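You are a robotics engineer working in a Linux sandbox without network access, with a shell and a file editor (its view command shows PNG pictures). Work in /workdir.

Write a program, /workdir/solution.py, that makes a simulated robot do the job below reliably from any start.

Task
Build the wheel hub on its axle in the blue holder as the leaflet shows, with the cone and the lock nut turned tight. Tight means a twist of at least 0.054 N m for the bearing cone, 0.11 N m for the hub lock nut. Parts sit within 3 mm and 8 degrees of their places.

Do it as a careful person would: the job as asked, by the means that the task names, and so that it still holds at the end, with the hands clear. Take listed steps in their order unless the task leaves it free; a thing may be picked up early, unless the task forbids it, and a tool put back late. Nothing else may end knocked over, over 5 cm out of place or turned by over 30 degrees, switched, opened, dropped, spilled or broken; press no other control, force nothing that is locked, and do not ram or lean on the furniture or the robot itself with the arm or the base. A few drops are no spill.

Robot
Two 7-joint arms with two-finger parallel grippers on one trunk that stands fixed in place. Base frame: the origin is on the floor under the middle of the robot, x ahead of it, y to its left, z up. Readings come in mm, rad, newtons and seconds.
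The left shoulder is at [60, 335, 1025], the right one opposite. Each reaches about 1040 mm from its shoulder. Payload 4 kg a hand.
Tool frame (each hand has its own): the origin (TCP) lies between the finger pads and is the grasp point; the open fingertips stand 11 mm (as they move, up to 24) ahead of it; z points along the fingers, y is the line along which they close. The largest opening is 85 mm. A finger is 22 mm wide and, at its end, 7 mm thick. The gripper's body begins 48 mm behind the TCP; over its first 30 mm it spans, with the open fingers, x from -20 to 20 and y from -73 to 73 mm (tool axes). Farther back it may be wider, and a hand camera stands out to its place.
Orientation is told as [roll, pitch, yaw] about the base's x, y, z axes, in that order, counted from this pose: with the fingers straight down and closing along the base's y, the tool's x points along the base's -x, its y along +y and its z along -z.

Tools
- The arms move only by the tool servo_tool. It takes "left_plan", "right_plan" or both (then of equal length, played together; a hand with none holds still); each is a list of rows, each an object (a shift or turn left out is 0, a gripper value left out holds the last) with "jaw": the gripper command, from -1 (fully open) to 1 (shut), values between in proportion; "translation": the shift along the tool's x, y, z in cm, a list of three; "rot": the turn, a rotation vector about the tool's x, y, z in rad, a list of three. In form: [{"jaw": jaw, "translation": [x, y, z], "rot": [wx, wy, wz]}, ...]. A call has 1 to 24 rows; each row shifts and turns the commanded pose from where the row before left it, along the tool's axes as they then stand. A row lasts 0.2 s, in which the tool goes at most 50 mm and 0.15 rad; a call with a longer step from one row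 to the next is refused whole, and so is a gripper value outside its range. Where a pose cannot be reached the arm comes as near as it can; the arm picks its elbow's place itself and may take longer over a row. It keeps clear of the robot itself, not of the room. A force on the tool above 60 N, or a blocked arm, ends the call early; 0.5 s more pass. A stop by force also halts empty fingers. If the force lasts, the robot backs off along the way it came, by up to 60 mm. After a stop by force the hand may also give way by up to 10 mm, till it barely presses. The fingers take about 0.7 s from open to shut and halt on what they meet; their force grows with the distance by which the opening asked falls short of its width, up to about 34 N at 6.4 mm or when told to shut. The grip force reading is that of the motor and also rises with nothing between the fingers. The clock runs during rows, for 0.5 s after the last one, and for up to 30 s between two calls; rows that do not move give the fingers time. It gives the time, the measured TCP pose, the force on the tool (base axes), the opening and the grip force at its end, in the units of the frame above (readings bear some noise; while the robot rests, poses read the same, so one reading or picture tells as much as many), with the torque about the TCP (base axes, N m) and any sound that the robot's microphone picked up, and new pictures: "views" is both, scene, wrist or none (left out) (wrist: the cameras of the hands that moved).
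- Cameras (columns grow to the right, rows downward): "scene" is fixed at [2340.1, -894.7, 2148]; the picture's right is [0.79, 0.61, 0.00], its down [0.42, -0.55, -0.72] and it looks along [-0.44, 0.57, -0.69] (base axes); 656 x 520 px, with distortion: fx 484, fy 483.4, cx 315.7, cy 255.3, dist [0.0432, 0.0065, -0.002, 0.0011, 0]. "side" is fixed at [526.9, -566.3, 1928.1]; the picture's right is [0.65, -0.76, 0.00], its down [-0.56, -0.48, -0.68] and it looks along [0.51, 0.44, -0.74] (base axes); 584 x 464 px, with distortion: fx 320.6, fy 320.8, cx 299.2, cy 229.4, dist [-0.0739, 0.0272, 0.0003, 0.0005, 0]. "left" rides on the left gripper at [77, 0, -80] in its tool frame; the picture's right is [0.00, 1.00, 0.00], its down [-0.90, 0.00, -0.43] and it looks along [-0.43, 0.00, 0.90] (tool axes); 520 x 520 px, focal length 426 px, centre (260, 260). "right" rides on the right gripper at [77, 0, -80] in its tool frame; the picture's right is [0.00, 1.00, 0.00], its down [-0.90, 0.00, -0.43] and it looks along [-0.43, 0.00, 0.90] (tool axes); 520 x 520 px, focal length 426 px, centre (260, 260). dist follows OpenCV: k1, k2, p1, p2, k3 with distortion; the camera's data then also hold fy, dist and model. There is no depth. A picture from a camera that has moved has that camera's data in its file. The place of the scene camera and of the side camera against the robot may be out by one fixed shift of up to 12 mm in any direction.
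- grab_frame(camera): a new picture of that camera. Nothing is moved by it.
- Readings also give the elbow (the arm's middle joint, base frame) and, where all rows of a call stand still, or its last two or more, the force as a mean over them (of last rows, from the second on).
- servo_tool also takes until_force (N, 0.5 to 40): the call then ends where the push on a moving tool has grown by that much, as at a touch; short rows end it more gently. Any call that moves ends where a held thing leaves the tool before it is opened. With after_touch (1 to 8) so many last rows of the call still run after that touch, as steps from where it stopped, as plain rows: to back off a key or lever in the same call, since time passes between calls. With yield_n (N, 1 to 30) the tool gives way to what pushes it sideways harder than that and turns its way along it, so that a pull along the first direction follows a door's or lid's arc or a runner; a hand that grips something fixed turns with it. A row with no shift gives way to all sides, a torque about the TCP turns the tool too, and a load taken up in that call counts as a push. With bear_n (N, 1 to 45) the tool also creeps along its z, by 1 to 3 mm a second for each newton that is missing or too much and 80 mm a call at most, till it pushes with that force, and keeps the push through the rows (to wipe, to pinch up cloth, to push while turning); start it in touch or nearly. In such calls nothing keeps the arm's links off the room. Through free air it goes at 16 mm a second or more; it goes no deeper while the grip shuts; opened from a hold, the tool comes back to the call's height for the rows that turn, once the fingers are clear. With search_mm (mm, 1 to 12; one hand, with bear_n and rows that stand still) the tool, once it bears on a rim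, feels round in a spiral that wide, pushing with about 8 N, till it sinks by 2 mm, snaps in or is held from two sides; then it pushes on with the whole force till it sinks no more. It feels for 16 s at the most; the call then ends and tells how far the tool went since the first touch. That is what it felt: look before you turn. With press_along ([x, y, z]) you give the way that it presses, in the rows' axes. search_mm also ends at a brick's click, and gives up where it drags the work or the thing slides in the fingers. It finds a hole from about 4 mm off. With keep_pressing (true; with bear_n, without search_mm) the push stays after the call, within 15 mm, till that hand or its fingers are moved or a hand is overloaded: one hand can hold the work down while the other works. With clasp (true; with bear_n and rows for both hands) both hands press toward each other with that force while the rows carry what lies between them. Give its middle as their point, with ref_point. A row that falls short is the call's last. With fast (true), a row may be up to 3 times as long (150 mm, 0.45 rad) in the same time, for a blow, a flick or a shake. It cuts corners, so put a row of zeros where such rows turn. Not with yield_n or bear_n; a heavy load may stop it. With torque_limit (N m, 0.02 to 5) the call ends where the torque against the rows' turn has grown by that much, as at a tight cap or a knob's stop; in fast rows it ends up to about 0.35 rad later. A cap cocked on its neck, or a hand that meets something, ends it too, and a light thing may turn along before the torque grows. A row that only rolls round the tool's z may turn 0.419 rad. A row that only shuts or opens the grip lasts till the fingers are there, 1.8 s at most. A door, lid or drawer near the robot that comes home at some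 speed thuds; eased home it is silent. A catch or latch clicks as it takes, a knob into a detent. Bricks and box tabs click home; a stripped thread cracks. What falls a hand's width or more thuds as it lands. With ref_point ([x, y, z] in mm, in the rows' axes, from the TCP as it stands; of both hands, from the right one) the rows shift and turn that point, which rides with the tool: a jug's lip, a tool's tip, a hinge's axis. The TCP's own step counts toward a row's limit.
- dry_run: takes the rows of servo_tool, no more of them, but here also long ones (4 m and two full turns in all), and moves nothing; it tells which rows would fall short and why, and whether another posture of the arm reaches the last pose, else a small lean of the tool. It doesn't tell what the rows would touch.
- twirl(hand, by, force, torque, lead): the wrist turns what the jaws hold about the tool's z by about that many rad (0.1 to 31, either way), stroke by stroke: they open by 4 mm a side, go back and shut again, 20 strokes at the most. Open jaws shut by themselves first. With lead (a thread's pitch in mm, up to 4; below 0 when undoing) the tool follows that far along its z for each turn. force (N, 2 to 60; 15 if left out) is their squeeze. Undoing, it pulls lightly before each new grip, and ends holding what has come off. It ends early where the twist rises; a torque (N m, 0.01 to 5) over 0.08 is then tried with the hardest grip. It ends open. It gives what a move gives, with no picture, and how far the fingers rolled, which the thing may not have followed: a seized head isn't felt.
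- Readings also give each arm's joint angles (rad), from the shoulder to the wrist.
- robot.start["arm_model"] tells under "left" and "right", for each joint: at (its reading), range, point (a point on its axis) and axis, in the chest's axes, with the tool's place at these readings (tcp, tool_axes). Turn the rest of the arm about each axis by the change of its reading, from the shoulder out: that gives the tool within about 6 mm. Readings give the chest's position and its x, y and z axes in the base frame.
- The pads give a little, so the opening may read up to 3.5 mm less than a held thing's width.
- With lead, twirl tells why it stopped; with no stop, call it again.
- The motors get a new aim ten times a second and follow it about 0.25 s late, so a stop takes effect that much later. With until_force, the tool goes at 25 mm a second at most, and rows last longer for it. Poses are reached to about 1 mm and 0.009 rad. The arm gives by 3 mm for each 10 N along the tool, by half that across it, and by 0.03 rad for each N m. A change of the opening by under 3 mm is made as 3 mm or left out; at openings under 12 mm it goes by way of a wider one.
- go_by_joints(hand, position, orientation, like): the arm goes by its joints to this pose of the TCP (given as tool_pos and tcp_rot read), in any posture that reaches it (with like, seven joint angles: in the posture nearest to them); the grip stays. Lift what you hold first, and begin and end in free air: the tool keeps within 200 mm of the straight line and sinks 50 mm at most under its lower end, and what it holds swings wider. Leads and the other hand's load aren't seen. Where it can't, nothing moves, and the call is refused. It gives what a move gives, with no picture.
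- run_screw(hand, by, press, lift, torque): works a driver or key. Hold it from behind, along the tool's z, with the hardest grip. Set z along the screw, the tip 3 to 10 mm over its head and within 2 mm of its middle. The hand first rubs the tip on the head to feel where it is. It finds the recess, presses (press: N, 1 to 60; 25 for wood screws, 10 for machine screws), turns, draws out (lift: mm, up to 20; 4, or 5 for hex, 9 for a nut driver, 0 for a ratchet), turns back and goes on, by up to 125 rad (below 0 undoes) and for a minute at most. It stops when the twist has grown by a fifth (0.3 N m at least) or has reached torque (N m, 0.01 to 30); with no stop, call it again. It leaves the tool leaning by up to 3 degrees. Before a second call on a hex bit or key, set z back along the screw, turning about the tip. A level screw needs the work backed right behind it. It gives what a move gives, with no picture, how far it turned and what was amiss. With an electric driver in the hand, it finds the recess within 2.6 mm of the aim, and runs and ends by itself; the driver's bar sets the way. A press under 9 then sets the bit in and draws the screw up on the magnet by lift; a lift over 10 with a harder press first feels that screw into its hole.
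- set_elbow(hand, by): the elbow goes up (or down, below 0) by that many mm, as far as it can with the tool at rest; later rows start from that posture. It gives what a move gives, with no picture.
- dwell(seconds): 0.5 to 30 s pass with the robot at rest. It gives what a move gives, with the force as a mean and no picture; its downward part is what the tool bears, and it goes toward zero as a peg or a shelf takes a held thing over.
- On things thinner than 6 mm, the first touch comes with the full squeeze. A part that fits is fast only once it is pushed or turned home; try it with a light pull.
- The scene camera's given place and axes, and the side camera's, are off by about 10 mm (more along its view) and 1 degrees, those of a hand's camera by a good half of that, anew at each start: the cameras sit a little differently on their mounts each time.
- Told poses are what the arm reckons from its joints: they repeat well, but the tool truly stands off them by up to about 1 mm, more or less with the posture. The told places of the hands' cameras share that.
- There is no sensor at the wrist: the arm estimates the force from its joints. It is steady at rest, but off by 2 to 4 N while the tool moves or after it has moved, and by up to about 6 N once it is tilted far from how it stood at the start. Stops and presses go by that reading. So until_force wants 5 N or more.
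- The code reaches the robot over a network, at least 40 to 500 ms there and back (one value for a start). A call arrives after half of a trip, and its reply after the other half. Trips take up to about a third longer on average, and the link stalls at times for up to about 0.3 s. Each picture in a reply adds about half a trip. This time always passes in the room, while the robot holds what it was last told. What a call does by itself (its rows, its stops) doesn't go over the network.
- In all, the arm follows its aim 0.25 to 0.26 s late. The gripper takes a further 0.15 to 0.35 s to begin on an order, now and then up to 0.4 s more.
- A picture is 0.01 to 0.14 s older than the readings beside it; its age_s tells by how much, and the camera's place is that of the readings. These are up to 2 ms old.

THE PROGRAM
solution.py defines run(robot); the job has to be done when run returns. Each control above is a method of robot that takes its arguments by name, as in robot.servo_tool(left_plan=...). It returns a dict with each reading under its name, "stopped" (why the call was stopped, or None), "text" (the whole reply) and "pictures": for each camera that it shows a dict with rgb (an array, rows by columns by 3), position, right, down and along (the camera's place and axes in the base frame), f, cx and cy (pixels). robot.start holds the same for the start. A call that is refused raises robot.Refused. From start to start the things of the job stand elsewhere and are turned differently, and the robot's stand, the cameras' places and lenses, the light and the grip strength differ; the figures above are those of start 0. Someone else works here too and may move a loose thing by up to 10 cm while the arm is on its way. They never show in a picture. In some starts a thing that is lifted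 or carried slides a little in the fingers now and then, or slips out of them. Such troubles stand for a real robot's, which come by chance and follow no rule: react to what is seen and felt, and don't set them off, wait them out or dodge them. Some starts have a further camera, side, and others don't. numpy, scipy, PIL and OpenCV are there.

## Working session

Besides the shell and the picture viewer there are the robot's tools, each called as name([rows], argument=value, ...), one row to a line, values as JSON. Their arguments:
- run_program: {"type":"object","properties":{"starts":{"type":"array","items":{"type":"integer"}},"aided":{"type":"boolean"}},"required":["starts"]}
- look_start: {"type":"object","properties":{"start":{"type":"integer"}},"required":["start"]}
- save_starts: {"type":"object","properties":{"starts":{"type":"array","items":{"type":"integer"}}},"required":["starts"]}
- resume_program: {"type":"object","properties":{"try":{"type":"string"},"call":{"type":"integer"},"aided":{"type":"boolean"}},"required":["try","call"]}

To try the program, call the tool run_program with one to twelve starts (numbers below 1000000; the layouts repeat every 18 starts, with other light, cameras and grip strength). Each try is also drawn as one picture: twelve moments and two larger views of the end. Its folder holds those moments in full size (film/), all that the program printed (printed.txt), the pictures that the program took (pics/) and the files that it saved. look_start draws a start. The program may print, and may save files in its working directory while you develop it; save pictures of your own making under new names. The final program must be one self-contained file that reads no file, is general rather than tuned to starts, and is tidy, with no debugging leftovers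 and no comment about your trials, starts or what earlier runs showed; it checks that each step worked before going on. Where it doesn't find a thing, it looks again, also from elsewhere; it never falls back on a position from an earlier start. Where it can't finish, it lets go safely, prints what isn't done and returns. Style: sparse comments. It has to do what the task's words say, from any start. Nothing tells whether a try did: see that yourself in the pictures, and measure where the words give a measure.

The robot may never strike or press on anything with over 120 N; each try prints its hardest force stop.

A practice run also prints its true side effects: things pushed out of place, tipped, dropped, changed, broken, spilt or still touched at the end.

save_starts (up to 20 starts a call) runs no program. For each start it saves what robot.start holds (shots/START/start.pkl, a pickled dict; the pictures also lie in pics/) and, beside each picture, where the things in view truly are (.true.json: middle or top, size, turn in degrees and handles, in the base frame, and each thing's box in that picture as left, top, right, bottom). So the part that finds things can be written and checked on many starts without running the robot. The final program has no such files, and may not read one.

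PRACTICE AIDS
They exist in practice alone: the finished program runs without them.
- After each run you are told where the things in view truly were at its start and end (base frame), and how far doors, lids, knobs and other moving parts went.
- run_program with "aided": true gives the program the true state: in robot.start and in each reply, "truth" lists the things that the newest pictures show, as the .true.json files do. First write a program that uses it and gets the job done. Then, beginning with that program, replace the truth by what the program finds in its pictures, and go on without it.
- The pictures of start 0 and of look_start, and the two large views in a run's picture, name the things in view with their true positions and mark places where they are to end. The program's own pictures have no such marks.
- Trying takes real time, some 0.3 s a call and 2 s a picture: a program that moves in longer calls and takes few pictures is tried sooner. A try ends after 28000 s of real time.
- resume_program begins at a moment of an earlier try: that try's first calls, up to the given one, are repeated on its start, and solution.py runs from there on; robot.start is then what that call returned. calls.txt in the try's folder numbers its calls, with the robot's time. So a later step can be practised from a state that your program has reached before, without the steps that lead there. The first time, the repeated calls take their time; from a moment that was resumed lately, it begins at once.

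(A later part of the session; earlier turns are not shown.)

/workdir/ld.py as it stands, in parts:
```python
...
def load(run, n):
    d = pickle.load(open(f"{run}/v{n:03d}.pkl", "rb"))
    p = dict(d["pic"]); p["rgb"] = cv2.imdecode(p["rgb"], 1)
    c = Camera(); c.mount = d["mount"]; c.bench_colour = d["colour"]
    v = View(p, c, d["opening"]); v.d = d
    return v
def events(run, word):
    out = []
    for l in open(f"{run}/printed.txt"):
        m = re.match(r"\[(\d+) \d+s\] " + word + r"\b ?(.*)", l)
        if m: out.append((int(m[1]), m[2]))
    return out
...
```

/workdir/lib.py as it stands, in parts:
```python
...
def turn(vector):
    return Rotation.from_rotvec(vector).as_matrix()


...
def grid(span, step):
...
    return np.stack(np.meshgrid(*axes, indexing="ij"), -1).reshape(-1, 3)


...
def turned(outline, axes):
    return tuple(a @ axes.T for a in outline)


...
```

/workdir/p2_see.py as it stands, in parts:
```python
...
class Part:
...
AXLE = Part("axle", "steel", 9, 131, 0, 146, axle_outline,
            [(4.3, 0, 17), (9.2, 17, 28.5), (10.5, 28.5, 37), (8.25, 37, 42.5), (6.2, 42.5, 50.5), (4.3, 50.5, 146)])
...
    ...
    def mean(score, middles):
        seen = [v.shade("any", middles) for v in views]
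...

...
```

```bash
cd /workdir && cat > t5.py <<'E'
# hold measurement against truth, for several pulls toward the expected place
from ld import *
PARTS={p.name:p for p in LEAST_LIKENESS}
TN={"axle":"hub axle","lock nut":"hub lock nut"}
def loc(views, outline, guess, span, axes, pull):
    place, span = np.array(guess, float), np.array(span, float)
    outlines = [turned(outline((v.at - place) @ axes) if callable(outline) else outline, axes) for v in views]
    for step, blur in ((1.2, 1.8), (0.5, 1.0), (0.15, 0.8)):
        places = place + grid(span, step) @ axes.T
        score = np.mean([v.fit(o, places, blur) for v, o in zip(views, outlines)], axis=0) - pull*np.linalg.norm(places-guess,axis=1)
        place, span = places[score.argmax()], (span > 0) * step * 1.2
    return place, score.max()
res={}
for run in sorted(glob.glob("runs/02[4789]_start*")):
    if not glob.glob(run+"/v*.pkl"): continue
    prev=-9
    for n,t in events(run,"hold"):
        first=n-prev>6; prev=n
        if not first: continue
        name=re.match(r"[a-z ]+",t)[0].strip(); part=PARTS[name]; v=load(run,n); d=v.d
        foot,pa=d["foot"],d["part_axes"]
        exp=v.tcp+v.tool_axes@(foot+pa[:,2]*part.height/2)
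        tr=[np.array(y["centre"]) for y in d["truth"] or [] if y["name"]==TN.get(name,name)]
        if not tr: continue
        tr=min(tr,key=lambda c:np.linalg.norm(c-exp))
        if np.linalg.norm(tr-exp)>15: continue
        grip=part.grip if part is not AXLE else min((70,100,131),key=lambda g:np.linalg.norm(foot+pa[:,2]*g-[0,0,16]))
        outline = part.rims_from if part.height > 10 else part.outline
        pinch, step = foot + pa[:, 2] * grip, 0.02 if part is AXLE else 0.04
        row=[exp-tr]
        for pull in (0,0.006,0.012,0.025):
            fits=[]
            for pitch in step*np.arange(-7,8):
                axes = turn([0, pitch, 0]) @ pa
                guess = v.tcp + v.tool_axes @ (pinch - axes[:, 2] * grip)
                place, fit = loc([v], outline, guess, [6, 1.2, 6], v.tool_axes @ axes, pull)
                fits.append((fit - 0.25 * min(abs(pitch), 0.25) - 0.006 * np.linalg.norm(place - guess)*(pull==0), place, axes))
            _,place,axes=max(fits,key=lambda f:f[0])
            row.append(place+v.tool_axes@axes[:,2]*part.height/2-tr)
        res.setdefault(name,[]).append(row)
        if part is AXLE and abs((v.tool_axes@[0,0,1])[2])<0.95: print(run[5:],n,grip,*[r.round(1) for r in row])
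for k,r in res.items():
    r=np.array(r); print(k,len(r),"xy rms",np.sqrt((r[...,:2]**2).sum(-1).mean(0)),"max",np.linalg.norm(r[...,:2],axis=-1).max(0),"z mean",r[...,2].mean(0),"sd",r[...,2].std(0))
E
python3 t5.py
```

```text
Traceback (most recent call last):
  File "/workdir/t5.py", line 23, in <module>
    tr=[np.array(y["centre"]) for y in d["truth"] or [] if y["name"]==TN.get(name,name)]
                                       ~^^^^^^^^^
KeyError: 'truth'
```

```bash
cd /workdir && ls && wc -l p1_geo.py p2_see.py p3_arm.py p4_job.py dev.py && cat mk.sh && cat p1_geo.py
```

```text
cal.py
core.py
data
dev.py
ld.py
lib.py
mk.sh
mounts.pkl
off.py
oj.py
old
p1_geo.py
p2_see.py
p3_arm.py
p4_job.py
pics
runs
s1.py
s2.py
s3.py
s4.py
s5.py
s6.py
s7.py
s8.py
see.py
sheet.py
shots
sm.sh
solution.py
start0
t1.py
t2.py
t3.py
t4.py
t5.py
tt.py
v
x_axle.py
x_drop.py
x_tmp.py
  106 p1_geo.py
  358 p2_see.py
  128 p3_arm.py
  659 p4_job.py
   57 dev.py
 1308 total
#!/bin/sh
cd /workdir && cat p1_geo.py p2_see.py p3_arm.py p4_job.py > lib.py && cat lib.py dev.py $1 > solution.py && python3 -c "import solution"
"""Builds the wheel hub on its axle with the left arm, guided by that hand's camera and by touch."""
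import itertools
from collections import namedtuple

import cv2
import numpy as np
from scipy.optimize import least_squares
from scipy.spatial.transform import Rotation

UP = np.array([0.0, 0.0, 1.0])
SHOULDER = np.array([60.0, 335.0, 1025.0])
DOWN_POSE = np.diag([-1.0, 1.0, -1.0])
CAMERA_AT = np.array([77.0, 0.0, -80.0])
CAMERA_AXES = np.array([[0, -0.9031, -0.4295], [1, 0, 0], [0, -0.4295, 0.9031]])
# At this tilt the camera looks straight down, and the axle passes between it and the gripper's body.
LEAN = 0.47


# Geometry

def turn(vector):
    return Rotation.from_rotvec(vector).as_matrix()


def attitude(yaw, tilt):
    """Tool axes. A tilt above 0 swings the fingers toward the camera's side."""
    return turn([0, 0, yaw]) @ turn([0, tilt, 0]) @ DOWN_POSE


def outward(point):
    """The yaw that puts the camera on the side away from the shoulder."""
    return np.arctan2(point[1] - SHOULDER[1], point[0] - SHOULDER[0]) + np.pi


def wrap(angle, period=2 * np.pi):
    return (angle + period / 2) % period - period / 2


def unit(v):
    return v / (np.linalg.norm(v, axis=-1, keepdims=True) + 1e-9)


def heading_vector(angle):
    return np.array([np.cos(angle), np.sin(angle), 0.0])


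def apart(a, b):
    return np.linalg.norm((a - b)[..., :2], axis=-1)


def ramp(x, low, high):
    return np.clip((x - low) / (high - low), 0, 1)


def grid(span, step):
    axes = [np.arange(-round(s / step), round(s / step) + 1.0) * step for s in span]
    return np.stack(np.meshgrid(*axes, indexing="ij"), -1).reshape(-1, 3)


def tip_ahead(opening):
    return float(np.interp(opening, [0, 18, 32, 45, 65, 85], [23.8, 23.6, 22.8, 21.2, 17.0, 10.5]))


# An outline is a pair of arrays: points, and the direction of the edge at each.

def circle(radius, z, n=40):
    a = np.arange(n) * 2 * np.pi / n
    c, s = np.cos(a), np.sin(a)
    return np.c_[radius * c, radius * s, np.full(n, z)], np.c_[-s, c, 0 * c]


def joined(*outlines):
    return tuple(np.vstack(a) for a in zip(*outlines))


def circles(*sizes):
    return joined(*[circle(*size) for size in sizes])


def lines(*ends, n=8):
    ends = np.array(ends, float)
    points = [a + (b - a) * t for a, b in ends for t in (np.arange(n) + 0.5) / n]
    return np.array(points), np.repeat([(b - a) / np.linalg.norm(b - a) for a, b in ends], n, axis=0)


def polygon(corners, n=8):
    return lines(*zip(corners, corners[1:] + corners[:1]), n=n)


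def rectangle(length, width, z, x=0.0, n=8):
    return polygon([(x + a * length / 2, b * width / 2, z) for a, b in ((1, 1), (-1, 1), (-1, -1), (1, -1))], n)


def hexagon(across, z):
    return polygon([heading_vector((k + 0.5) * np.pi / 3) * across / np.sqrt(3) + z * UP for k in range(6)])


def flanks(toward, *spans):
    """The sides of upright cylinders (radius, bottom, top), as seen from the given direction."""
    side = heading_vector(np.arctan2(toward[1], toward[0]) + np.pi / 2)
    return lines(*[(s * r * side + low * UP, s * r * side + high * UP) for r, low, high in spans for s in (-1, 1)], n=12)


def turned(outline, axes):
    return tuple(a @ axes.T for a in outline)
```

```bash
cd /workdir && cat p2_see.py
```

```text
# Seeing

COLOURS = {
    "any": lambda light, warm, green: 1,
    "steel": lambda light, warm, green: ramp(warm, -0.08, -0.2) * ramp(warm, -0.8, -0.6),
    "paper": lambda light, warm, green: COLOURS["steel"](light, warm, green) * ramp(light, -0.6, -0.4),
    "black": lambda light, warm, green: ramp(light, -0.4, -1.0) * ramp(warm, 0.3, 0.1),
    "orange": lambda light, warm, green: ramp(warm, 0.18, 0.32) * ramp(green, 0.02, -0.03),
    "brass": lambda light, warm, green: ramp(warm, 0.2, 0.4) * ramp(green, 0.08, 0.15),
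    "wood": lambda light, warm, green: ramp(warm, -0.14, -0.08) * ramp(green, 0.02, 0.04),
    "bench": lambda light, warm, green: ramp(warm, -0.14, -0.08) * ramp(warm, 0.28, 0.2),
    "bare": lambda light, warm, green: ramp(np.abs(warm), 0.14, 0.07) * ramp(green, 0.04, 0.02)}


class Camera:
    """What is learnt about the hand's camera: its true seat, and the colour it gives the bench."""

    def __init__(self):
        self.mount = np.zeros(6)
        self.bench_colour = None


class View:
    def __init__(self, picture, camera, opening):
        self.rgb, self.camera, self.opening = picture["rgb"], camera, opening
        self.f, self.centre = picture["f"], np.array([picture["cx"], picture["cy"]], float)
        self.told_at = np.array(picture["position"], float)
        self.told_axes = np.array([picture["right"], picture["down"], picture["along"]], float).T
        self.tool_axes = Rotation.from_matrix(self.told_axes @ CAMERA_AXES.T).as_matrix()
        self.tcp = self.told_at - self.tool_axes @ CAMERA_AT
        r, g, b = np.moveaxis(np.log(self.rgb.astype(np.float32) + 12), -1, 0)
        self.logs = np.dstack([(r + 2 * g + b) / 4, r - b, g - (r + b) / 2])
        self.cache = {}
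        self.remount()
        self.clear = self.unhidden()

    def remount(self):
        self.at = self.told_at + self.told_axes @ self.camera.mount[:3]
        self.axes = self.told_axes @ turn(self.camera.mount[3:])

    def project(self, points):
        q = (points - self.at) @ self.axes
        return self.centre + self.f * q[..., :2] / np.maximum(q[..., 2:], 1e-3)

    def on_plane(self, pixels, z):
        xy = (np.asarray(pixels, float) - self.centre) / self.f
        rays = np.concatenate([xy, np.ones_like(xy[..., :1])], -1) @ self.axes.T
        return self.at + rays * (z - self.at[2]) / rays[..., 2:]

    def gradients(self, blur):
        if blur not in self.cache:
            image = cv2.GaussianBlur(self.logs * np.float32([1, 1.5, 2]), (0, 0), blur)
            self.cache[blur] = [cv2.Sobel(image, -1, i, 1 - i, scale=np.hypot(blur, 1) * 2.5 / 8) for i in (1, 0)]
        return self.cache[blur]

    def unhidden(self):
        """1 where the fingers do not hide the scene."""
        mask = np.ones(self.rgb.shape[:2], np.uint8)
        half, tip = self.opening / 2, tip_ahead(self.opening)
        for side in (-1, 1):
            for x, outer, near, far in ((12, half + 9, tip + 1, tip - 40), (20, half + 32, tip - 40, -60)):
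                corners = np.array(list(itertools.product((-x, x), (side * half, side * outer), (near, far))))
                pixels = self.project(self.tcp + corners @ self.tool_axes.T)
                cv2.fillConvexPoly(mask, cv2.convexHull(pixels.astype(np.int32)), 0)
        return mask

    def tint(self, colour):
        """How well each pixel has the named colour, judged against that of the bench; 0 on the fingers."""
        if colour.startswith("not "):
            return self.clear - self.tint(colour[4:])
        if colour not in self.cache:
            channels = np.moveaxis(cv2.GaussianBlur(self.logs, (0, 0), 0.7) - self.camera.bench_colour, -1, 0)
            self.cache[colour] = np.float32(COLOURS[colour](*channels) * self.clear)
        return self.cache[colour]

    def shade(self, colour, points):
        return sample(self.tint(colour), self.project(points))

    def share(self, colour, places, points):
        return self.shade(colour, places[:, None] + points).mean(1)

    def looks(self, points):
        """Colour and graininess at each point, for comparing pictures taken at different times."""
        soft = cv2.GaussianBlur(self.logs, (0, 0), 2.5)
        grain = np.abs(cv2.GaussianBlur(self.logs[..., 0], (0, 0), 0.8) - soft[..., 0])
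        image = np.dstack([soft - np.median(soft, axis=(0, 1)), 5 * cv2.GaussianBlur(grain, (0, 0), 2.5)])
        return sample(image, self.project(points))

    def edges(self, points, tangents, blur):
        """Edge strength at the points, across the tangents, from 0 to 1."""
        pixels = self.project(points)
        t = unit(self.project(points + 0.2 * tangents) - pixels)
        gx, gy = (sample(g, pixels) for g in self.gradients(blur))
        across = np.linalg.norm(gx * t[..., 1:] - gy * t[..., :1], axis=-1)
        along = np.linalg.norm(gx * t[..., :1] + gy * t[..., 1:], axis=-1)
        strength = np.maximum(across - along, 0)
        return strength / (strength + 0.3)

    def fit(self, outline, places, blur):
        return self.edges(places[:, None] + outline[0], outline[1], blur).mean(1)


def sample(image, pixels):
    flat = np.clip(pixels.reshape(-1, 2), -9, 9999).astype(np.float32)
    block = np.resize(flat, (-(-len(flat) // 1024), 1024, 2))
    values = cv2.remap(image, block, None, cv2.INTER_LINEAR)
    return values.reshape((-1,) + image.shape[2:])[:len(flat)].reshape(pixels.shape[:-1] + image.shape[2:])


def locate(views, outline, guess, span, axes=np.eye(3)):
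    """The place within `span` of the guess where the outline fits best, and how well it fits."""
    place, span = np.array(guess, float), np.array(span, float)
    outlines = [turned(outline((v.at - place) @ axes) if callable(outline) else outline, axes) for v in views]
    for step, blur in ((1.2, 1.8), (0.5, 1.0), (0.15, 0.8)):
        places = place + grid(span, step) @ axes.T
        score = np.mean([v.fit(o, places, blur) for v, o in zip(views, outlines)], axis=0)
        place, span = places[score.argmax()], (span > 0) * step * 1.2
    return place, score.max()


def best_turn(views, outline, place, angles):
    scores = [sum(v.fit(turned(outline, turn(a * UP)), place[None], 1.2)[0] for v in views) for a in angles]
    return angles[int(np.argmax(scores))]


def calibrate(views, camera, bench):
    """Sets the camera's seat from the grain of the bench; gives the bench's height and the matches that agree."""
    sift = cv2.SIFT_create(1200, contrastThreshold=0.008)
    features = [sift.detectAndCompute(cv2.cvtColor(v.rgb, cv2.COLOR_RGB2GRAY), v.clear) for v in views]
    pairs = []
    for (a, (keys_a, codes_a)), (b, (keys_b, codes_b)) in itertools.combinations(zip(views, features), 2):
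        if min(len(keys_a), len(keys_b)) > 2:
            good = [m for m, n in cv2.BFMatcher().knnMatch(codes_a, codes_b, k=2) if m.distance < 0.75 * n.distance]
            pixels = np.reshape([keys_a[m.queryIdx].pt + keys_b[m.trainIdx].pt for m in good], (-1, 4)) - 0.25
            pairs.append((a, pixels[:, :2], b, pixels[:, 2:]))

    def gaps(x):
        camera.mount = x[:6]
        for v in views:
            v.remount()
        return np.vstack([(a.on_plane(p, x[6]) - b.on_plane(q, x[6]))[:, :2] for a, p, b, q in pairs])

    x, unit = np.r_[camera.mount, bench], np.array([5, 5, 5, 0.01, 0.01, 0.01, 10])
    for limit in (30, 5, 1.5):
        near = np.linalg.norm(gaps(x), axis=1) < limit
        x = least_squares(lambda y: np.r_[gaps(y)[near].ravel(), 0.1 * (y / unit)[:6]], x,
                          loss="cauchy", f_scale=limit / 4, x_scale=unit).x
    return x[6], int((np.linalg.norm(gaps(x), axis=1) < 1).sum())


def spot_holder(views, bench):
    """Rough middle and heading of the blue plate, or None."""
    found = []
    for v in views:
        warm = cv2.GaussianBlur(v.logs[..., 1], (0, 0), 1)
        blue = cv2.morphologyEx(np.uint8(warm < -0.4), cv2.MORPH_CLOSE, np.ones((3, 3)))
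        for contour in cv2.findContours(blue, cv2.RETR_EXTERNAL, cv2.CHAIN_APPROX_SIMPLE)[0]:
            hull = cv2.convexHull(contour)
            flat = np.float32(v.on_plane(hull[:, 0], bench + 10)[:, :2])
            if 3000 < cv2.contourArea(flat) < 13000:
                inside = cv2.fillConvexPoly(np.zeros_like(blue), hull, 1)
                around = np.median(warm[cv2.dilate(inside, np.ones((17, 17))) > inside])
                middle, (a, b), angle = cv2.minAreaRect(flat)
                misfit = abs(max(a, b) - 110) + abs(min(a, b) - 70)
                if around > 0.12:
                    score = blue[inside > 0].mean() - misfit / 100
                    found.append((score, np.r_[middle, bench], np.radians(angle + 90 * (a < b))))
    return max(found, key=lambda f: f[0])[1:] if found else None


def find_boards(views, middle):
    """The (middle, length, width, heading) of each wooden board round about the given point of their level."""
    places = grid([420, 420, 0], 2) + middle
    wood = sum(v.shade("wood", places) for v in views) / (sum(v.shade("any", places) for v in views) + 0.1)
    wood = cv2.morphologyEx(np.uint8(cv2.blur(wood.reshape(421, 421).T, (3, 3)) > 0.5), cv2.MORPH_OPEN, np.ones((5, 5)))
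    boxes = [cv2.minAreaRect(c * 2) for c in cv2.findContours(wood, cv2.RETR_EXTERNAL, cv2.CHAIN_APPROX_SIMPLE)[0]
             if cv2.contourArea(c * 2) > 2000]
    return [(places[0] + [x, y, 0], a + 2, b + 2, np.radians(angle)) for (x, y), (a, b), angle in boxes]


def find_leaflet(views, bench, heading):
    """Points on the tent-shaped leaflet, which stands along the bench, fitted from one of the paper's corners."""
    corners = []
    for v in views:
        paper = cv2.morphologyEx(np.uint8(v.tint("paper") > 0.5), cv2.MORPH_OPEN, np.ones((3, 3)))
        beside = cv2.blur(v.tint("bench"), (25, 25), borderType=cv2.BORDER_CONSTANT)
        for contour in cv2.findContours(paper, cv2.RETR_EXTERNAL, cv2.CHAIN_APPROX_SIMPLE)[0]:
            if cv2.contourArea(contour) > 1500:
                pixels = cv2.approxPolyDP(cv2.convexHull(contour), 12, True)[:, 0]
                corners += [v.on_plane(p, bench) for p in pixels if beside[p[1], p[0]] > 0.55]
    rim = lines(*[((x, y, 0), end) for y in (0, 193) for x, end in
                  ((0, (210, y, 0)), (210, (420, y, 0)), (0, (0, 96.5, 265)), (420, (420, 96.5, 265)))])
    x, y, _ = grid([210, 96, 0], 12).T
    faces = np.c_[x + 210, y + 96.5, 265 - np.abs(y) * 265 / 96.5]
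    inner = faces[(np.abs(x) < 195) & (faces[:, 2] > 10)][::5]
    best, points, corners = 0.0, np.zeros((0, 3)), np.array(corners)
    for yaw, ends, sides in itertools.product(np.arange(-0.6, 0.6, 0.025) if len(corners) else [], (-1, 1), (-1, 1)):
        axes = turn((heading + yaw) * UP) * [ends, sides, 1]
        score = sum(v.fit(turned(rim, axes), corners, 1.8) + 0.3 * v.share("paper", corners, inner @ axes.T)
                    - 2 * v.share("bench", corners, inner @ axes.T) for v in views)
        if score.max() > best:
            best, points = score.max(), faces @ axes.T + corners[score.argmax()]
    return points


# The parts. Heights count from a part's foot.

class Part:
    """A turned part, made of cylinders (radius, bottom, top). It is `width` wide at the height `grip`, where
    the fingers take it. From above it shows its `outline`, and its colour at the height `face`."""

    def __init__(self, name, colour, width, grip, hole, face, outline, cylinders):
        self.name, self.colour, self.outline = name, colour, outline
        self.width, self.grip, self.hole = width, grip, hole
        self.radius, self.height = max(c[0] for c in cylinders), cylinders[0][1] + cylinders[-1][2]
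        self.cylinders = np.array(cylinders) - [0, self.height / 2, self.height / 2]
        self.reversible = [c[0] for c in cylinders] == [c[0] for c in cylinders[::-1]]
        self.face = circles(*[(hole + (width / 2 - hole) * t, face, 12) for t in (0.35, 0.7)])[0]
        self.rims, self.tangents = self.skin(0, 2.5)
        self.inside, self.around = self.skin(-1.2, 6)[0], self.skin(2.5, 5)[0]
        rays = [np.array([np.sin(a), 0, np.cos(a)]) for a in np.linspace(0, np.pi, 37)]
        steps = np.arange(0.5, 60, 0.5)[:, None]
        self.shown = np.array([self.misses(self.rims, steps * ray, -0.3) for ray in rays])
        self.beside = np.array([self.misses(self.around, np.r_[steps, -steps] * ray, 1.5) for ray in rays])

    def skin(self, grown, spacing):
        """The rims and flanks about the part's middle, for an eye on the side of +x."""
        rims = [(r + grown, z) for r, low, high in self.cylinders for z in (low - grown, high + grown)]
        rims += [(self.hole - grown, s * (self.cylinders[-1, 2] + min(grown, 0))) for s in (-1, 1) if self.hole]
        sides = [lines(((0, s * (r + grown), low), (0, s * (r + grown), high)), n=int((high - low) / spacing) + 1)
                 for r, low, high in self.cylinders for s in (-1, 1)]
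        return joined(*sides, *[circle(r, z, int(min(r, 14) * 6 / spacing) + 2) for r, z in rims])

    def misses(self, points, steps, grown):
        x, y, z = np.moveaxis(points[:, None] + steps, -1, 0)
        r = np.hypot(x, y)
        hits = [(r < radius + grown) & (z > low - grown) & (z < high + grown) for radius, low, high in self.cylinders]
        return ~(np.any(hits, 0) & (r >= self.hole - grown)).any(1)

    def rims_from(self, toward):
        shown = self.shown[round(np.arccos(unit(toward)[2]) * 36 / np.pi)]
        outline = self.rims[shown] + self.height / 2 * UP, self.tangents[shown]
        return turned(outline, turn(np.arctan2(toward[1], toward[0]) * UP))

    def below(self, axes):
        """How far the part reaches under its middle."""
        (r, low, high), up = self.cylinders.T, axes[..., 2:]
        return (r * np.sqrt(np.maximum(1 - up ** 2, 0)) - np.minimum(low * up, high * up)).max(-1)

    def likeness(self, view, middles, axes, blur):
        """How well the colour and, given a blur, the edges in the picture fit each pose."""
        toward = unit(view.at - middles)
        side = unit(np.cross(axes, toward))
        frames = np.stack([np.cross(side, axes), side, axes], 1)
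        polar = np.round(np.arccos((axes * toward).sum(1)) * 36 / np.pi).astype(int)
        inside = view.shade(self.colour, middles[:, None] + self.inside @ frames)
        around = 1 - view.shade("not " + self.colour, middles[:, None] + self.around @ frames)
        halves = [inside[:, side * self.inside[:, 2] >= 0].mean(1) for side in (-1, 1)]
        score = np.minimum(*halves) - 1.3 * np.average(around, 1, self.beside[polar])
        if blur:
            edges = view.edges(middles[:, None] + self.rims @ frames, self.tangents @ frames, blur)
            score += 2 * np.average(edges, 1, self.shown[polar])
        return score


def axle_outline(toward):
    return joined(circles((4.3, 146), (10.5, 37), (10.5, 28.5)), flanks(toward, (4, 55, 93), (4.4, 98, 144)))


def tip_outline(toward):
    return joined(circle(4.3, 0), flanks(toward, (4.4, -15, -1)))


AXLE = Part("axle", "steel", 9, 131, 0, 146, axle_outline,
            [(4.3, 0, 17), (9.2, 17, 28.5), (10.5, 28.5, 37), (8.25, 37, 42.5), (6.2, 42.5, 50.5), (4.3, 50.5, 146)])
RING = Part("dust ring", "orange", 32, 2.5, 8.5, 5, circles((16, 5), (8.5, 5)), [(16, 0, 5)])
CAGE = Part("ball cage", "steel", 28, 3.5, 7, 4, circles((14, 4), (7, 4)), [(14, 2.5, 4.5)])
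SHELL = Part("hub shell", "steel", 56, 55.5, 6.5, 57, circles((28, 57, 80), (6.6, 56), (18.5, 66)),
             [(19, 0, 9), (28, 9, 12), (13.5, 12, 54), (28, 54, 57), (19, 57, 66)])
CONE = Part("bearing cone", "steel", 21, 18, 4.8, 22, circles((10.4, 22), (4.7, 22)),
            [(5.9, 0, 8), (8.25, 8, 13.5), (10.5, 13.5, 22)])
SPACER = Part("brass spacer", "brass", 18, 2.5, 4.9, 5, circles((8.8, 5), (4.9, 5)), [(8.8, 0, 5)])
NUT = Part("lock nut", "steel", 17.4, 4, 4.9, 8, circles((8.9, 8), (4.8, 8)), [(9.1, 0, 8)])
LEAST_LIKENESS = {AXLE: 0.8, RING: 1.4, CAGE: 1.2, SHELL: 0.8, CONE: 1.05, SPACER: 1.4, NUT: 1.0}
SHAFT = np.arange(55, 140, 12)[:, None] * UP
HOLDER_TOP = joined(circle(5, 42.5), *[rectangle(6.5, 23.5, 49, x) for x in (-12.2, 12.2)])
HOLDER = joined(HOLDER_TOP, rectangle(109, 69, 10, n=16))
# Parts stand on the bench, on a board or plate, or on a peg.
LEVELS = np.array([0.0, 10.0, 18.0])


def find_standing(views, part, middle, span, bench):
    """The places of such parts that stand upright within `span` of the middle, the surest first."""
    if part is AXLE:
        colour, inside, around = "black", SHAFT, circles(*[(11, z, 4) for z in SHAFT[:, 2]])[0]
    else:
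        colour, inside, around = part.colour, part.face, circle(part.radius * 1.15 + 2.5, part.face[0, 2], 16)[0]

    def shade(view, places):
        share = view.share(colour, places, inside) - view.share(colour, places, around)
        if part in (CONE, NUT):
            deep = view.share("black", places, circles((0.5, part.height, 2), (2.5, part.height, 6))[0])
            share *= 1 - 0.6 * np.abs(deep - (part is CONE))
        return share

    step = max(2.5, part.width / 7)
    heights = [9] if span > 200 else LEVELS
    places = np.vstack([grid([span, span, 0], step) + [*middle[:2], bench + z] for z in heights])
    seen = np.array([v.share("any", places, inside[::3]) > 0.7 for v in views])
    rough, found = sum(shade(v, places) * s for v, s in zip(views, seen)) / (seen.sum(0) + 0.3), []
    while rough.max() > 0.2 and len(found) < 6:
        best = rough.argmax()
        rough[apart(places, places[best]) < max(15, part.width * 0.75)] = 0
        seeing = list(itertools.compress(views, seen[:, best]))
        place, fit = locate(seeing, part.outline, places[best], [step, step, 9 * (len(seeing) > 1)])
        found.append((fit * np.mean([shade(v, place[None])[0] for v in seeing]), place))
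        debug("cand", part.name, place, fit, found[-1][0], len(seeing))
    found.sort(key=lambda f: -f[0])
    return [place for score, place in found if score > (0.08 if part is AXLE else 0.22)]


def find_anyhow(views, part, middle, span, ground):
    """The score, middle and axis of the likeliest such part on the `ground` near the middle, however it lies."""
    rng, size = np.random.default_rng(0), max(part.radius, part.height / 2)

    def mean(score, middles):
        seen = [v.shade("any", middles) for v in views]
        return sum(w * score(v) for w, v in zip(seen, views) if w.any()) / (sum(seen) + 0.3)

    def sunk(middles, axes):
        lowest = np.maximum(ground.bench + part.below(axes), ground.under(middles) + min(part.grip, part.width / 2.5))
        return lowest - 2 - middles[:, 2]

    def judge(middles, axes, blur):
        unsteady = ramp(middles[:, 2] - ground.under(middles), 35, 80) * (axes[:, 2] < 0.99)
        return (mean(lambda v: part.likeness(v, middles, axes, blur), middles) - unsteady
                - 0.1 * np.maximum(sunk(middles, axes), 0))

    spots = np.vstack([grid([span, span, 0], 4) + [*middle[:2], ground.bench + z] for z in (5, 20, 35)])
    disc, halo = circles((part.width * 0.4, 0, 8), (part.width * 0.25, 0, 4))[0], circle(part.width * 0.75 + 6, 0, 12)[0]
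    odds = mean(lambda v: v.share(part.colour, spots, disc) - 1.3 + 1.3 * v.share("not " + part.colour, spots, halo), spots)
    odds = np.maximum(odds * (ground.under(spots) < spots[:, 2]), 0.01) ** 3
    axes = unit(rng.normal(size=(60000, 3)))
    axes[::8] = UP
    middles = spots[rng.choice(len(spots), len(axes), p=odds / odds.sum())] + rng.uniform(-1, 1, axes.shape) * [2, 2, 6]
    middles += axes * rng.uniform(-1, 1, (len(axes), 1)) * max(0, part.height / 2 - part.radius)
    resting = np.argsort(np.abs(sunk(middles, axes) + 11) > 12, kind="stable")[:6000]
    middles, axes = middles[resting], axes[resting]
    scores = judge(middles, axes, 0)
    for step, keep in zip(np.geomspace(3, 0.2, 16), np.geomspace(80, 3, 16).astype(int)):
        best = np.argsort(-scores)[:keep]
        noise = rng.normal(size=(2, keep, 30, 3)) * step * (np.arange(30) > 0)[:, None]
        middles, axes = middles[best, None] + noise[0], unit(axes[best, None] + noise[1] / size)
        scores = judge(middles.reshape(-1, 3), axes.reshape(-1, 3), 1.8 if step > 0.6 else 1.0).reshape(keep, 30)
        best = np.arange(keep), scores.argmax(1)
        scores, middles, axes = scores[best], middles[best], axes[best]
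    return max(zip(scores, middles, axes), key=lambda found: found[0])
```

```bash
cd /workdir && cat p3_arm.py
```

```text
# Moving

class Arm:
    """One arm. Its yaw is kept unwrapped, so that the last joint stays within its range."""

    def __init__(self, robot, side):
        self.robot, self.side = robot, side
        self.jaw = float(np.clip(1 - 2 * robot.start[side + "_opening"] / 85, -1, 1))
        self.note(robot.start)
        self.resync()

    def note(self, reply):
        self.stopped = reply["stopped"]
        self.pos = np.array(reply[self.side + "_tool_pos"], float)
        self.axes = Rotation.from_euler("xyz", reply[self.side + "_tcp_rot"]).as_matrix() @ DOWN_POSE
        self.opening = reply[self.side + "_opening"]
        self.joints = reply[self.side + "_joint angles"]

    def resync(self):
        """Takes the measured pose as the commanded one."""
        self.aim, self.aim_axes = self.pos.copy(), self.axes.copy()
        _, self.tilt, yaw = Rotation.from_matrix(self.axes @ DOWN_POSE).as_euler("xyz")
        about = outward(self.pos) - self.joints[6] - self.joints[4] * np.cos(self.joints[5])
        self.yaw = about + wrap(yaw - about)

    def play(self, rows, **options):
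        for i in range(0, len(rows), 24):
            self.note(self.robot.servo_tool(**{self.side + "_plan": rows[i:i + 24]}, **options))
            if self.stopped:
                break

    def follow(self, poses, step=40.0, **options):
        """Goes through the poses (position, yaw, tilt); tells whether it came to the last."""
        rows = []
        for pos, yaw, tilt in poses:
            askew = Rotation.from_matrix(attitude(self.yaw, self.tilt).T @ self.aim_axes).as_rotvec()
            angle = np.hypot(yaw - self.yaw, tilt - self.tilt) + np.linalg.norm(askew)
            n = int(max(1, np.ceil(np.linalg.norm(pos - self.aim) / step), np.ceil(angle / 0.14)))
            axes = [attitude(self.yaw + (yaw - self.yaw) * t, self.tilt + (tilt - self.tilt) * t)
                    @ turn(askew * (1 - t)) for t in np.linspace(0, 1, n + 1)]
            rows += [{"jaw": self.jaw, "rot": Rotation.from_matrix(a.T @ b).as_rotvec().tolist(),
                      "translation": (a.T @ (pos - self.aim) / n / 10).tolist()} for a, b in zip(axes, axes[1:])]
            self.aim, self.aim_axes, self.yaw, self.tilt = np.array(pos, float), axes[-1], yaw, tilt
        self.play(rows + [{"jaw": self.jaw}] * (0 if options else 2), **options)
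        askew = Rotation.from_matrix(self.axes.T @ self.aim_axes).magnitude()
        if self.stopped or np.linalg.norm(self.pos - self.aim) > 4 or askew > 0.06:
            self.resync()
            return False
        return True

    def move(self, pos, yaw=None, tilt=None, step=40.0, **options):
        pose = np.array(pos, float), self.yaw if yaw is None else yaw, self.tilt if tilt is None else tilt
        return self.follow([pose], step, **options)

    def settle(self, where, goal):
        """Brings a point of the tool to its goal, against the arm's small sticking."""
        for _ in range(4):
            error = goal - self.pos - self.axes @ where
            if np.linalg.norm(error) < 0.45:
                break
            self.move(self.aim + error * (0.8 if np.linalg.norm(error) < 2 else 1), step=10)

    def wound_up(self):
        return abs(self.joints[2]) > 2.2 or abs(self.joints[4]) > 2.6 or abs(self.joints[0]) > 2.4

    def unwind(self, pos):
        """Goes by the joints to the plain posture with the fingers down at `pos`."""
        azimuth = outward(pos) - np.pi
        try:
            self.note(self.robot.go_by_joints(hand=self.side, position=pos.tolist(), orientation=[0, 0, wrap(outward(pos))],
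                                              like=[-azimuth, 0.4, 0, 1.3, 0, 1.4, 0]))
        except self.robot.Refused as refusal:
            debug("REFUSED", refusal)
        self.resync()

    def grip(self, opening):
        self.jaw = float(np.clip(1 - 2 * opening / 85, -1, 1))
        self.play([{"jaw": self.jaw}] * 3)
        return self.opening


def hand_points(opening):
    """Points on the fingers, the gripper, its camera and the wrist, in the tool's axes."""
    half, tip = opening / 2, tip_ahead(opening)
    boxes = [((-11, 11), (half, half + 7.5), (tip - 20, tip), 4),
             ((-11, 11), (half, half + 13), (tip - 40, tip - 20), 7),
             ((-19, 19), (half - 5, min(half + 33, 73)), (tip - 62, tip - 40), 10),
             ((-20, 20), (0, 62 + half / 4), (-95, -48), 14),
             ((-57, 40), (0, 45), (-320, -80), 25),
             ((40, 103), (0, 17), (-130, -72), 15),
             ((40, 82), (0, 46), (-175, -140), 20)]
    points = np.vstack([list(itertools.product(*[np.linspace(a, b, int((b - a) / step) + 2) for a, b in sides]))
                        for *sides, step in boxes])
    return np.vstack([points, points * [1, -1, 1]])


def strain(pos, yaw, tilt):
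    """How awkward a pose is for the left arm: 0 is easy, 100 is out of reach."""
    fingers = attitude(yaw, tilt)[:, 2]
    wrist = pos - 310 * fingers - SHOULDER
    reach = np.linalg.norm(wrist)
    slope = np.arcsin(wrist[2] / reach) - np.arccos(np.clip((reach ** 2 - 78200) / (629 * reach), -1, 1))
    forearm = np.cos(slope) * heading_vector(np.arctan2(wrist[1], wrist[0])) + np.sin(slope) * UP
    bend = np.arccos(forearm @ fingers)
    spin = abs(yaw - outward(pos))
    return (100 * (ramp(reach, 712, 738) + ramp(reach, 285, 245) + ramp(bend, 1.9, 2.05) + ramp(spin, 2.5, 3.0))
            + 15 * ramp(bend, 0.4, 0.1) + 2 * spin + max(0, reach - 738))


class Relief:
    """A height map of the bench, made of upright cylinders (x, y, radius, top) widened by a margin."""

    def __init__(self, cylinders, bench, margin):
        self.bench, self.corner = bench, np.array([-300.0, -800.0])
        self.heights = np.full((2200, 1800), bench, np.float32)
        for x, y, radius, top in sorted(cylinders, key=lambda c: c[3]):
            middle = np.round(([x, y] - self.corner) * 16).astype(int)
            cv2.circle(self.heights, middle.tolist(), int((radius + margin) * 16), float(top), -1, shift=4)

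    def under(self, points):
        column, row = np.round(points[:, :2] - self.corner).astype(int).T
        return self.heights[np.clip(row, 0, 2199), np.clip(column, 0, 1799)]

    def depth(self, points):
        """How deep the points reach into what stands there; below 0 if they are clear of it."""
        return (self.under(points) - points[:, 2]).max()
```

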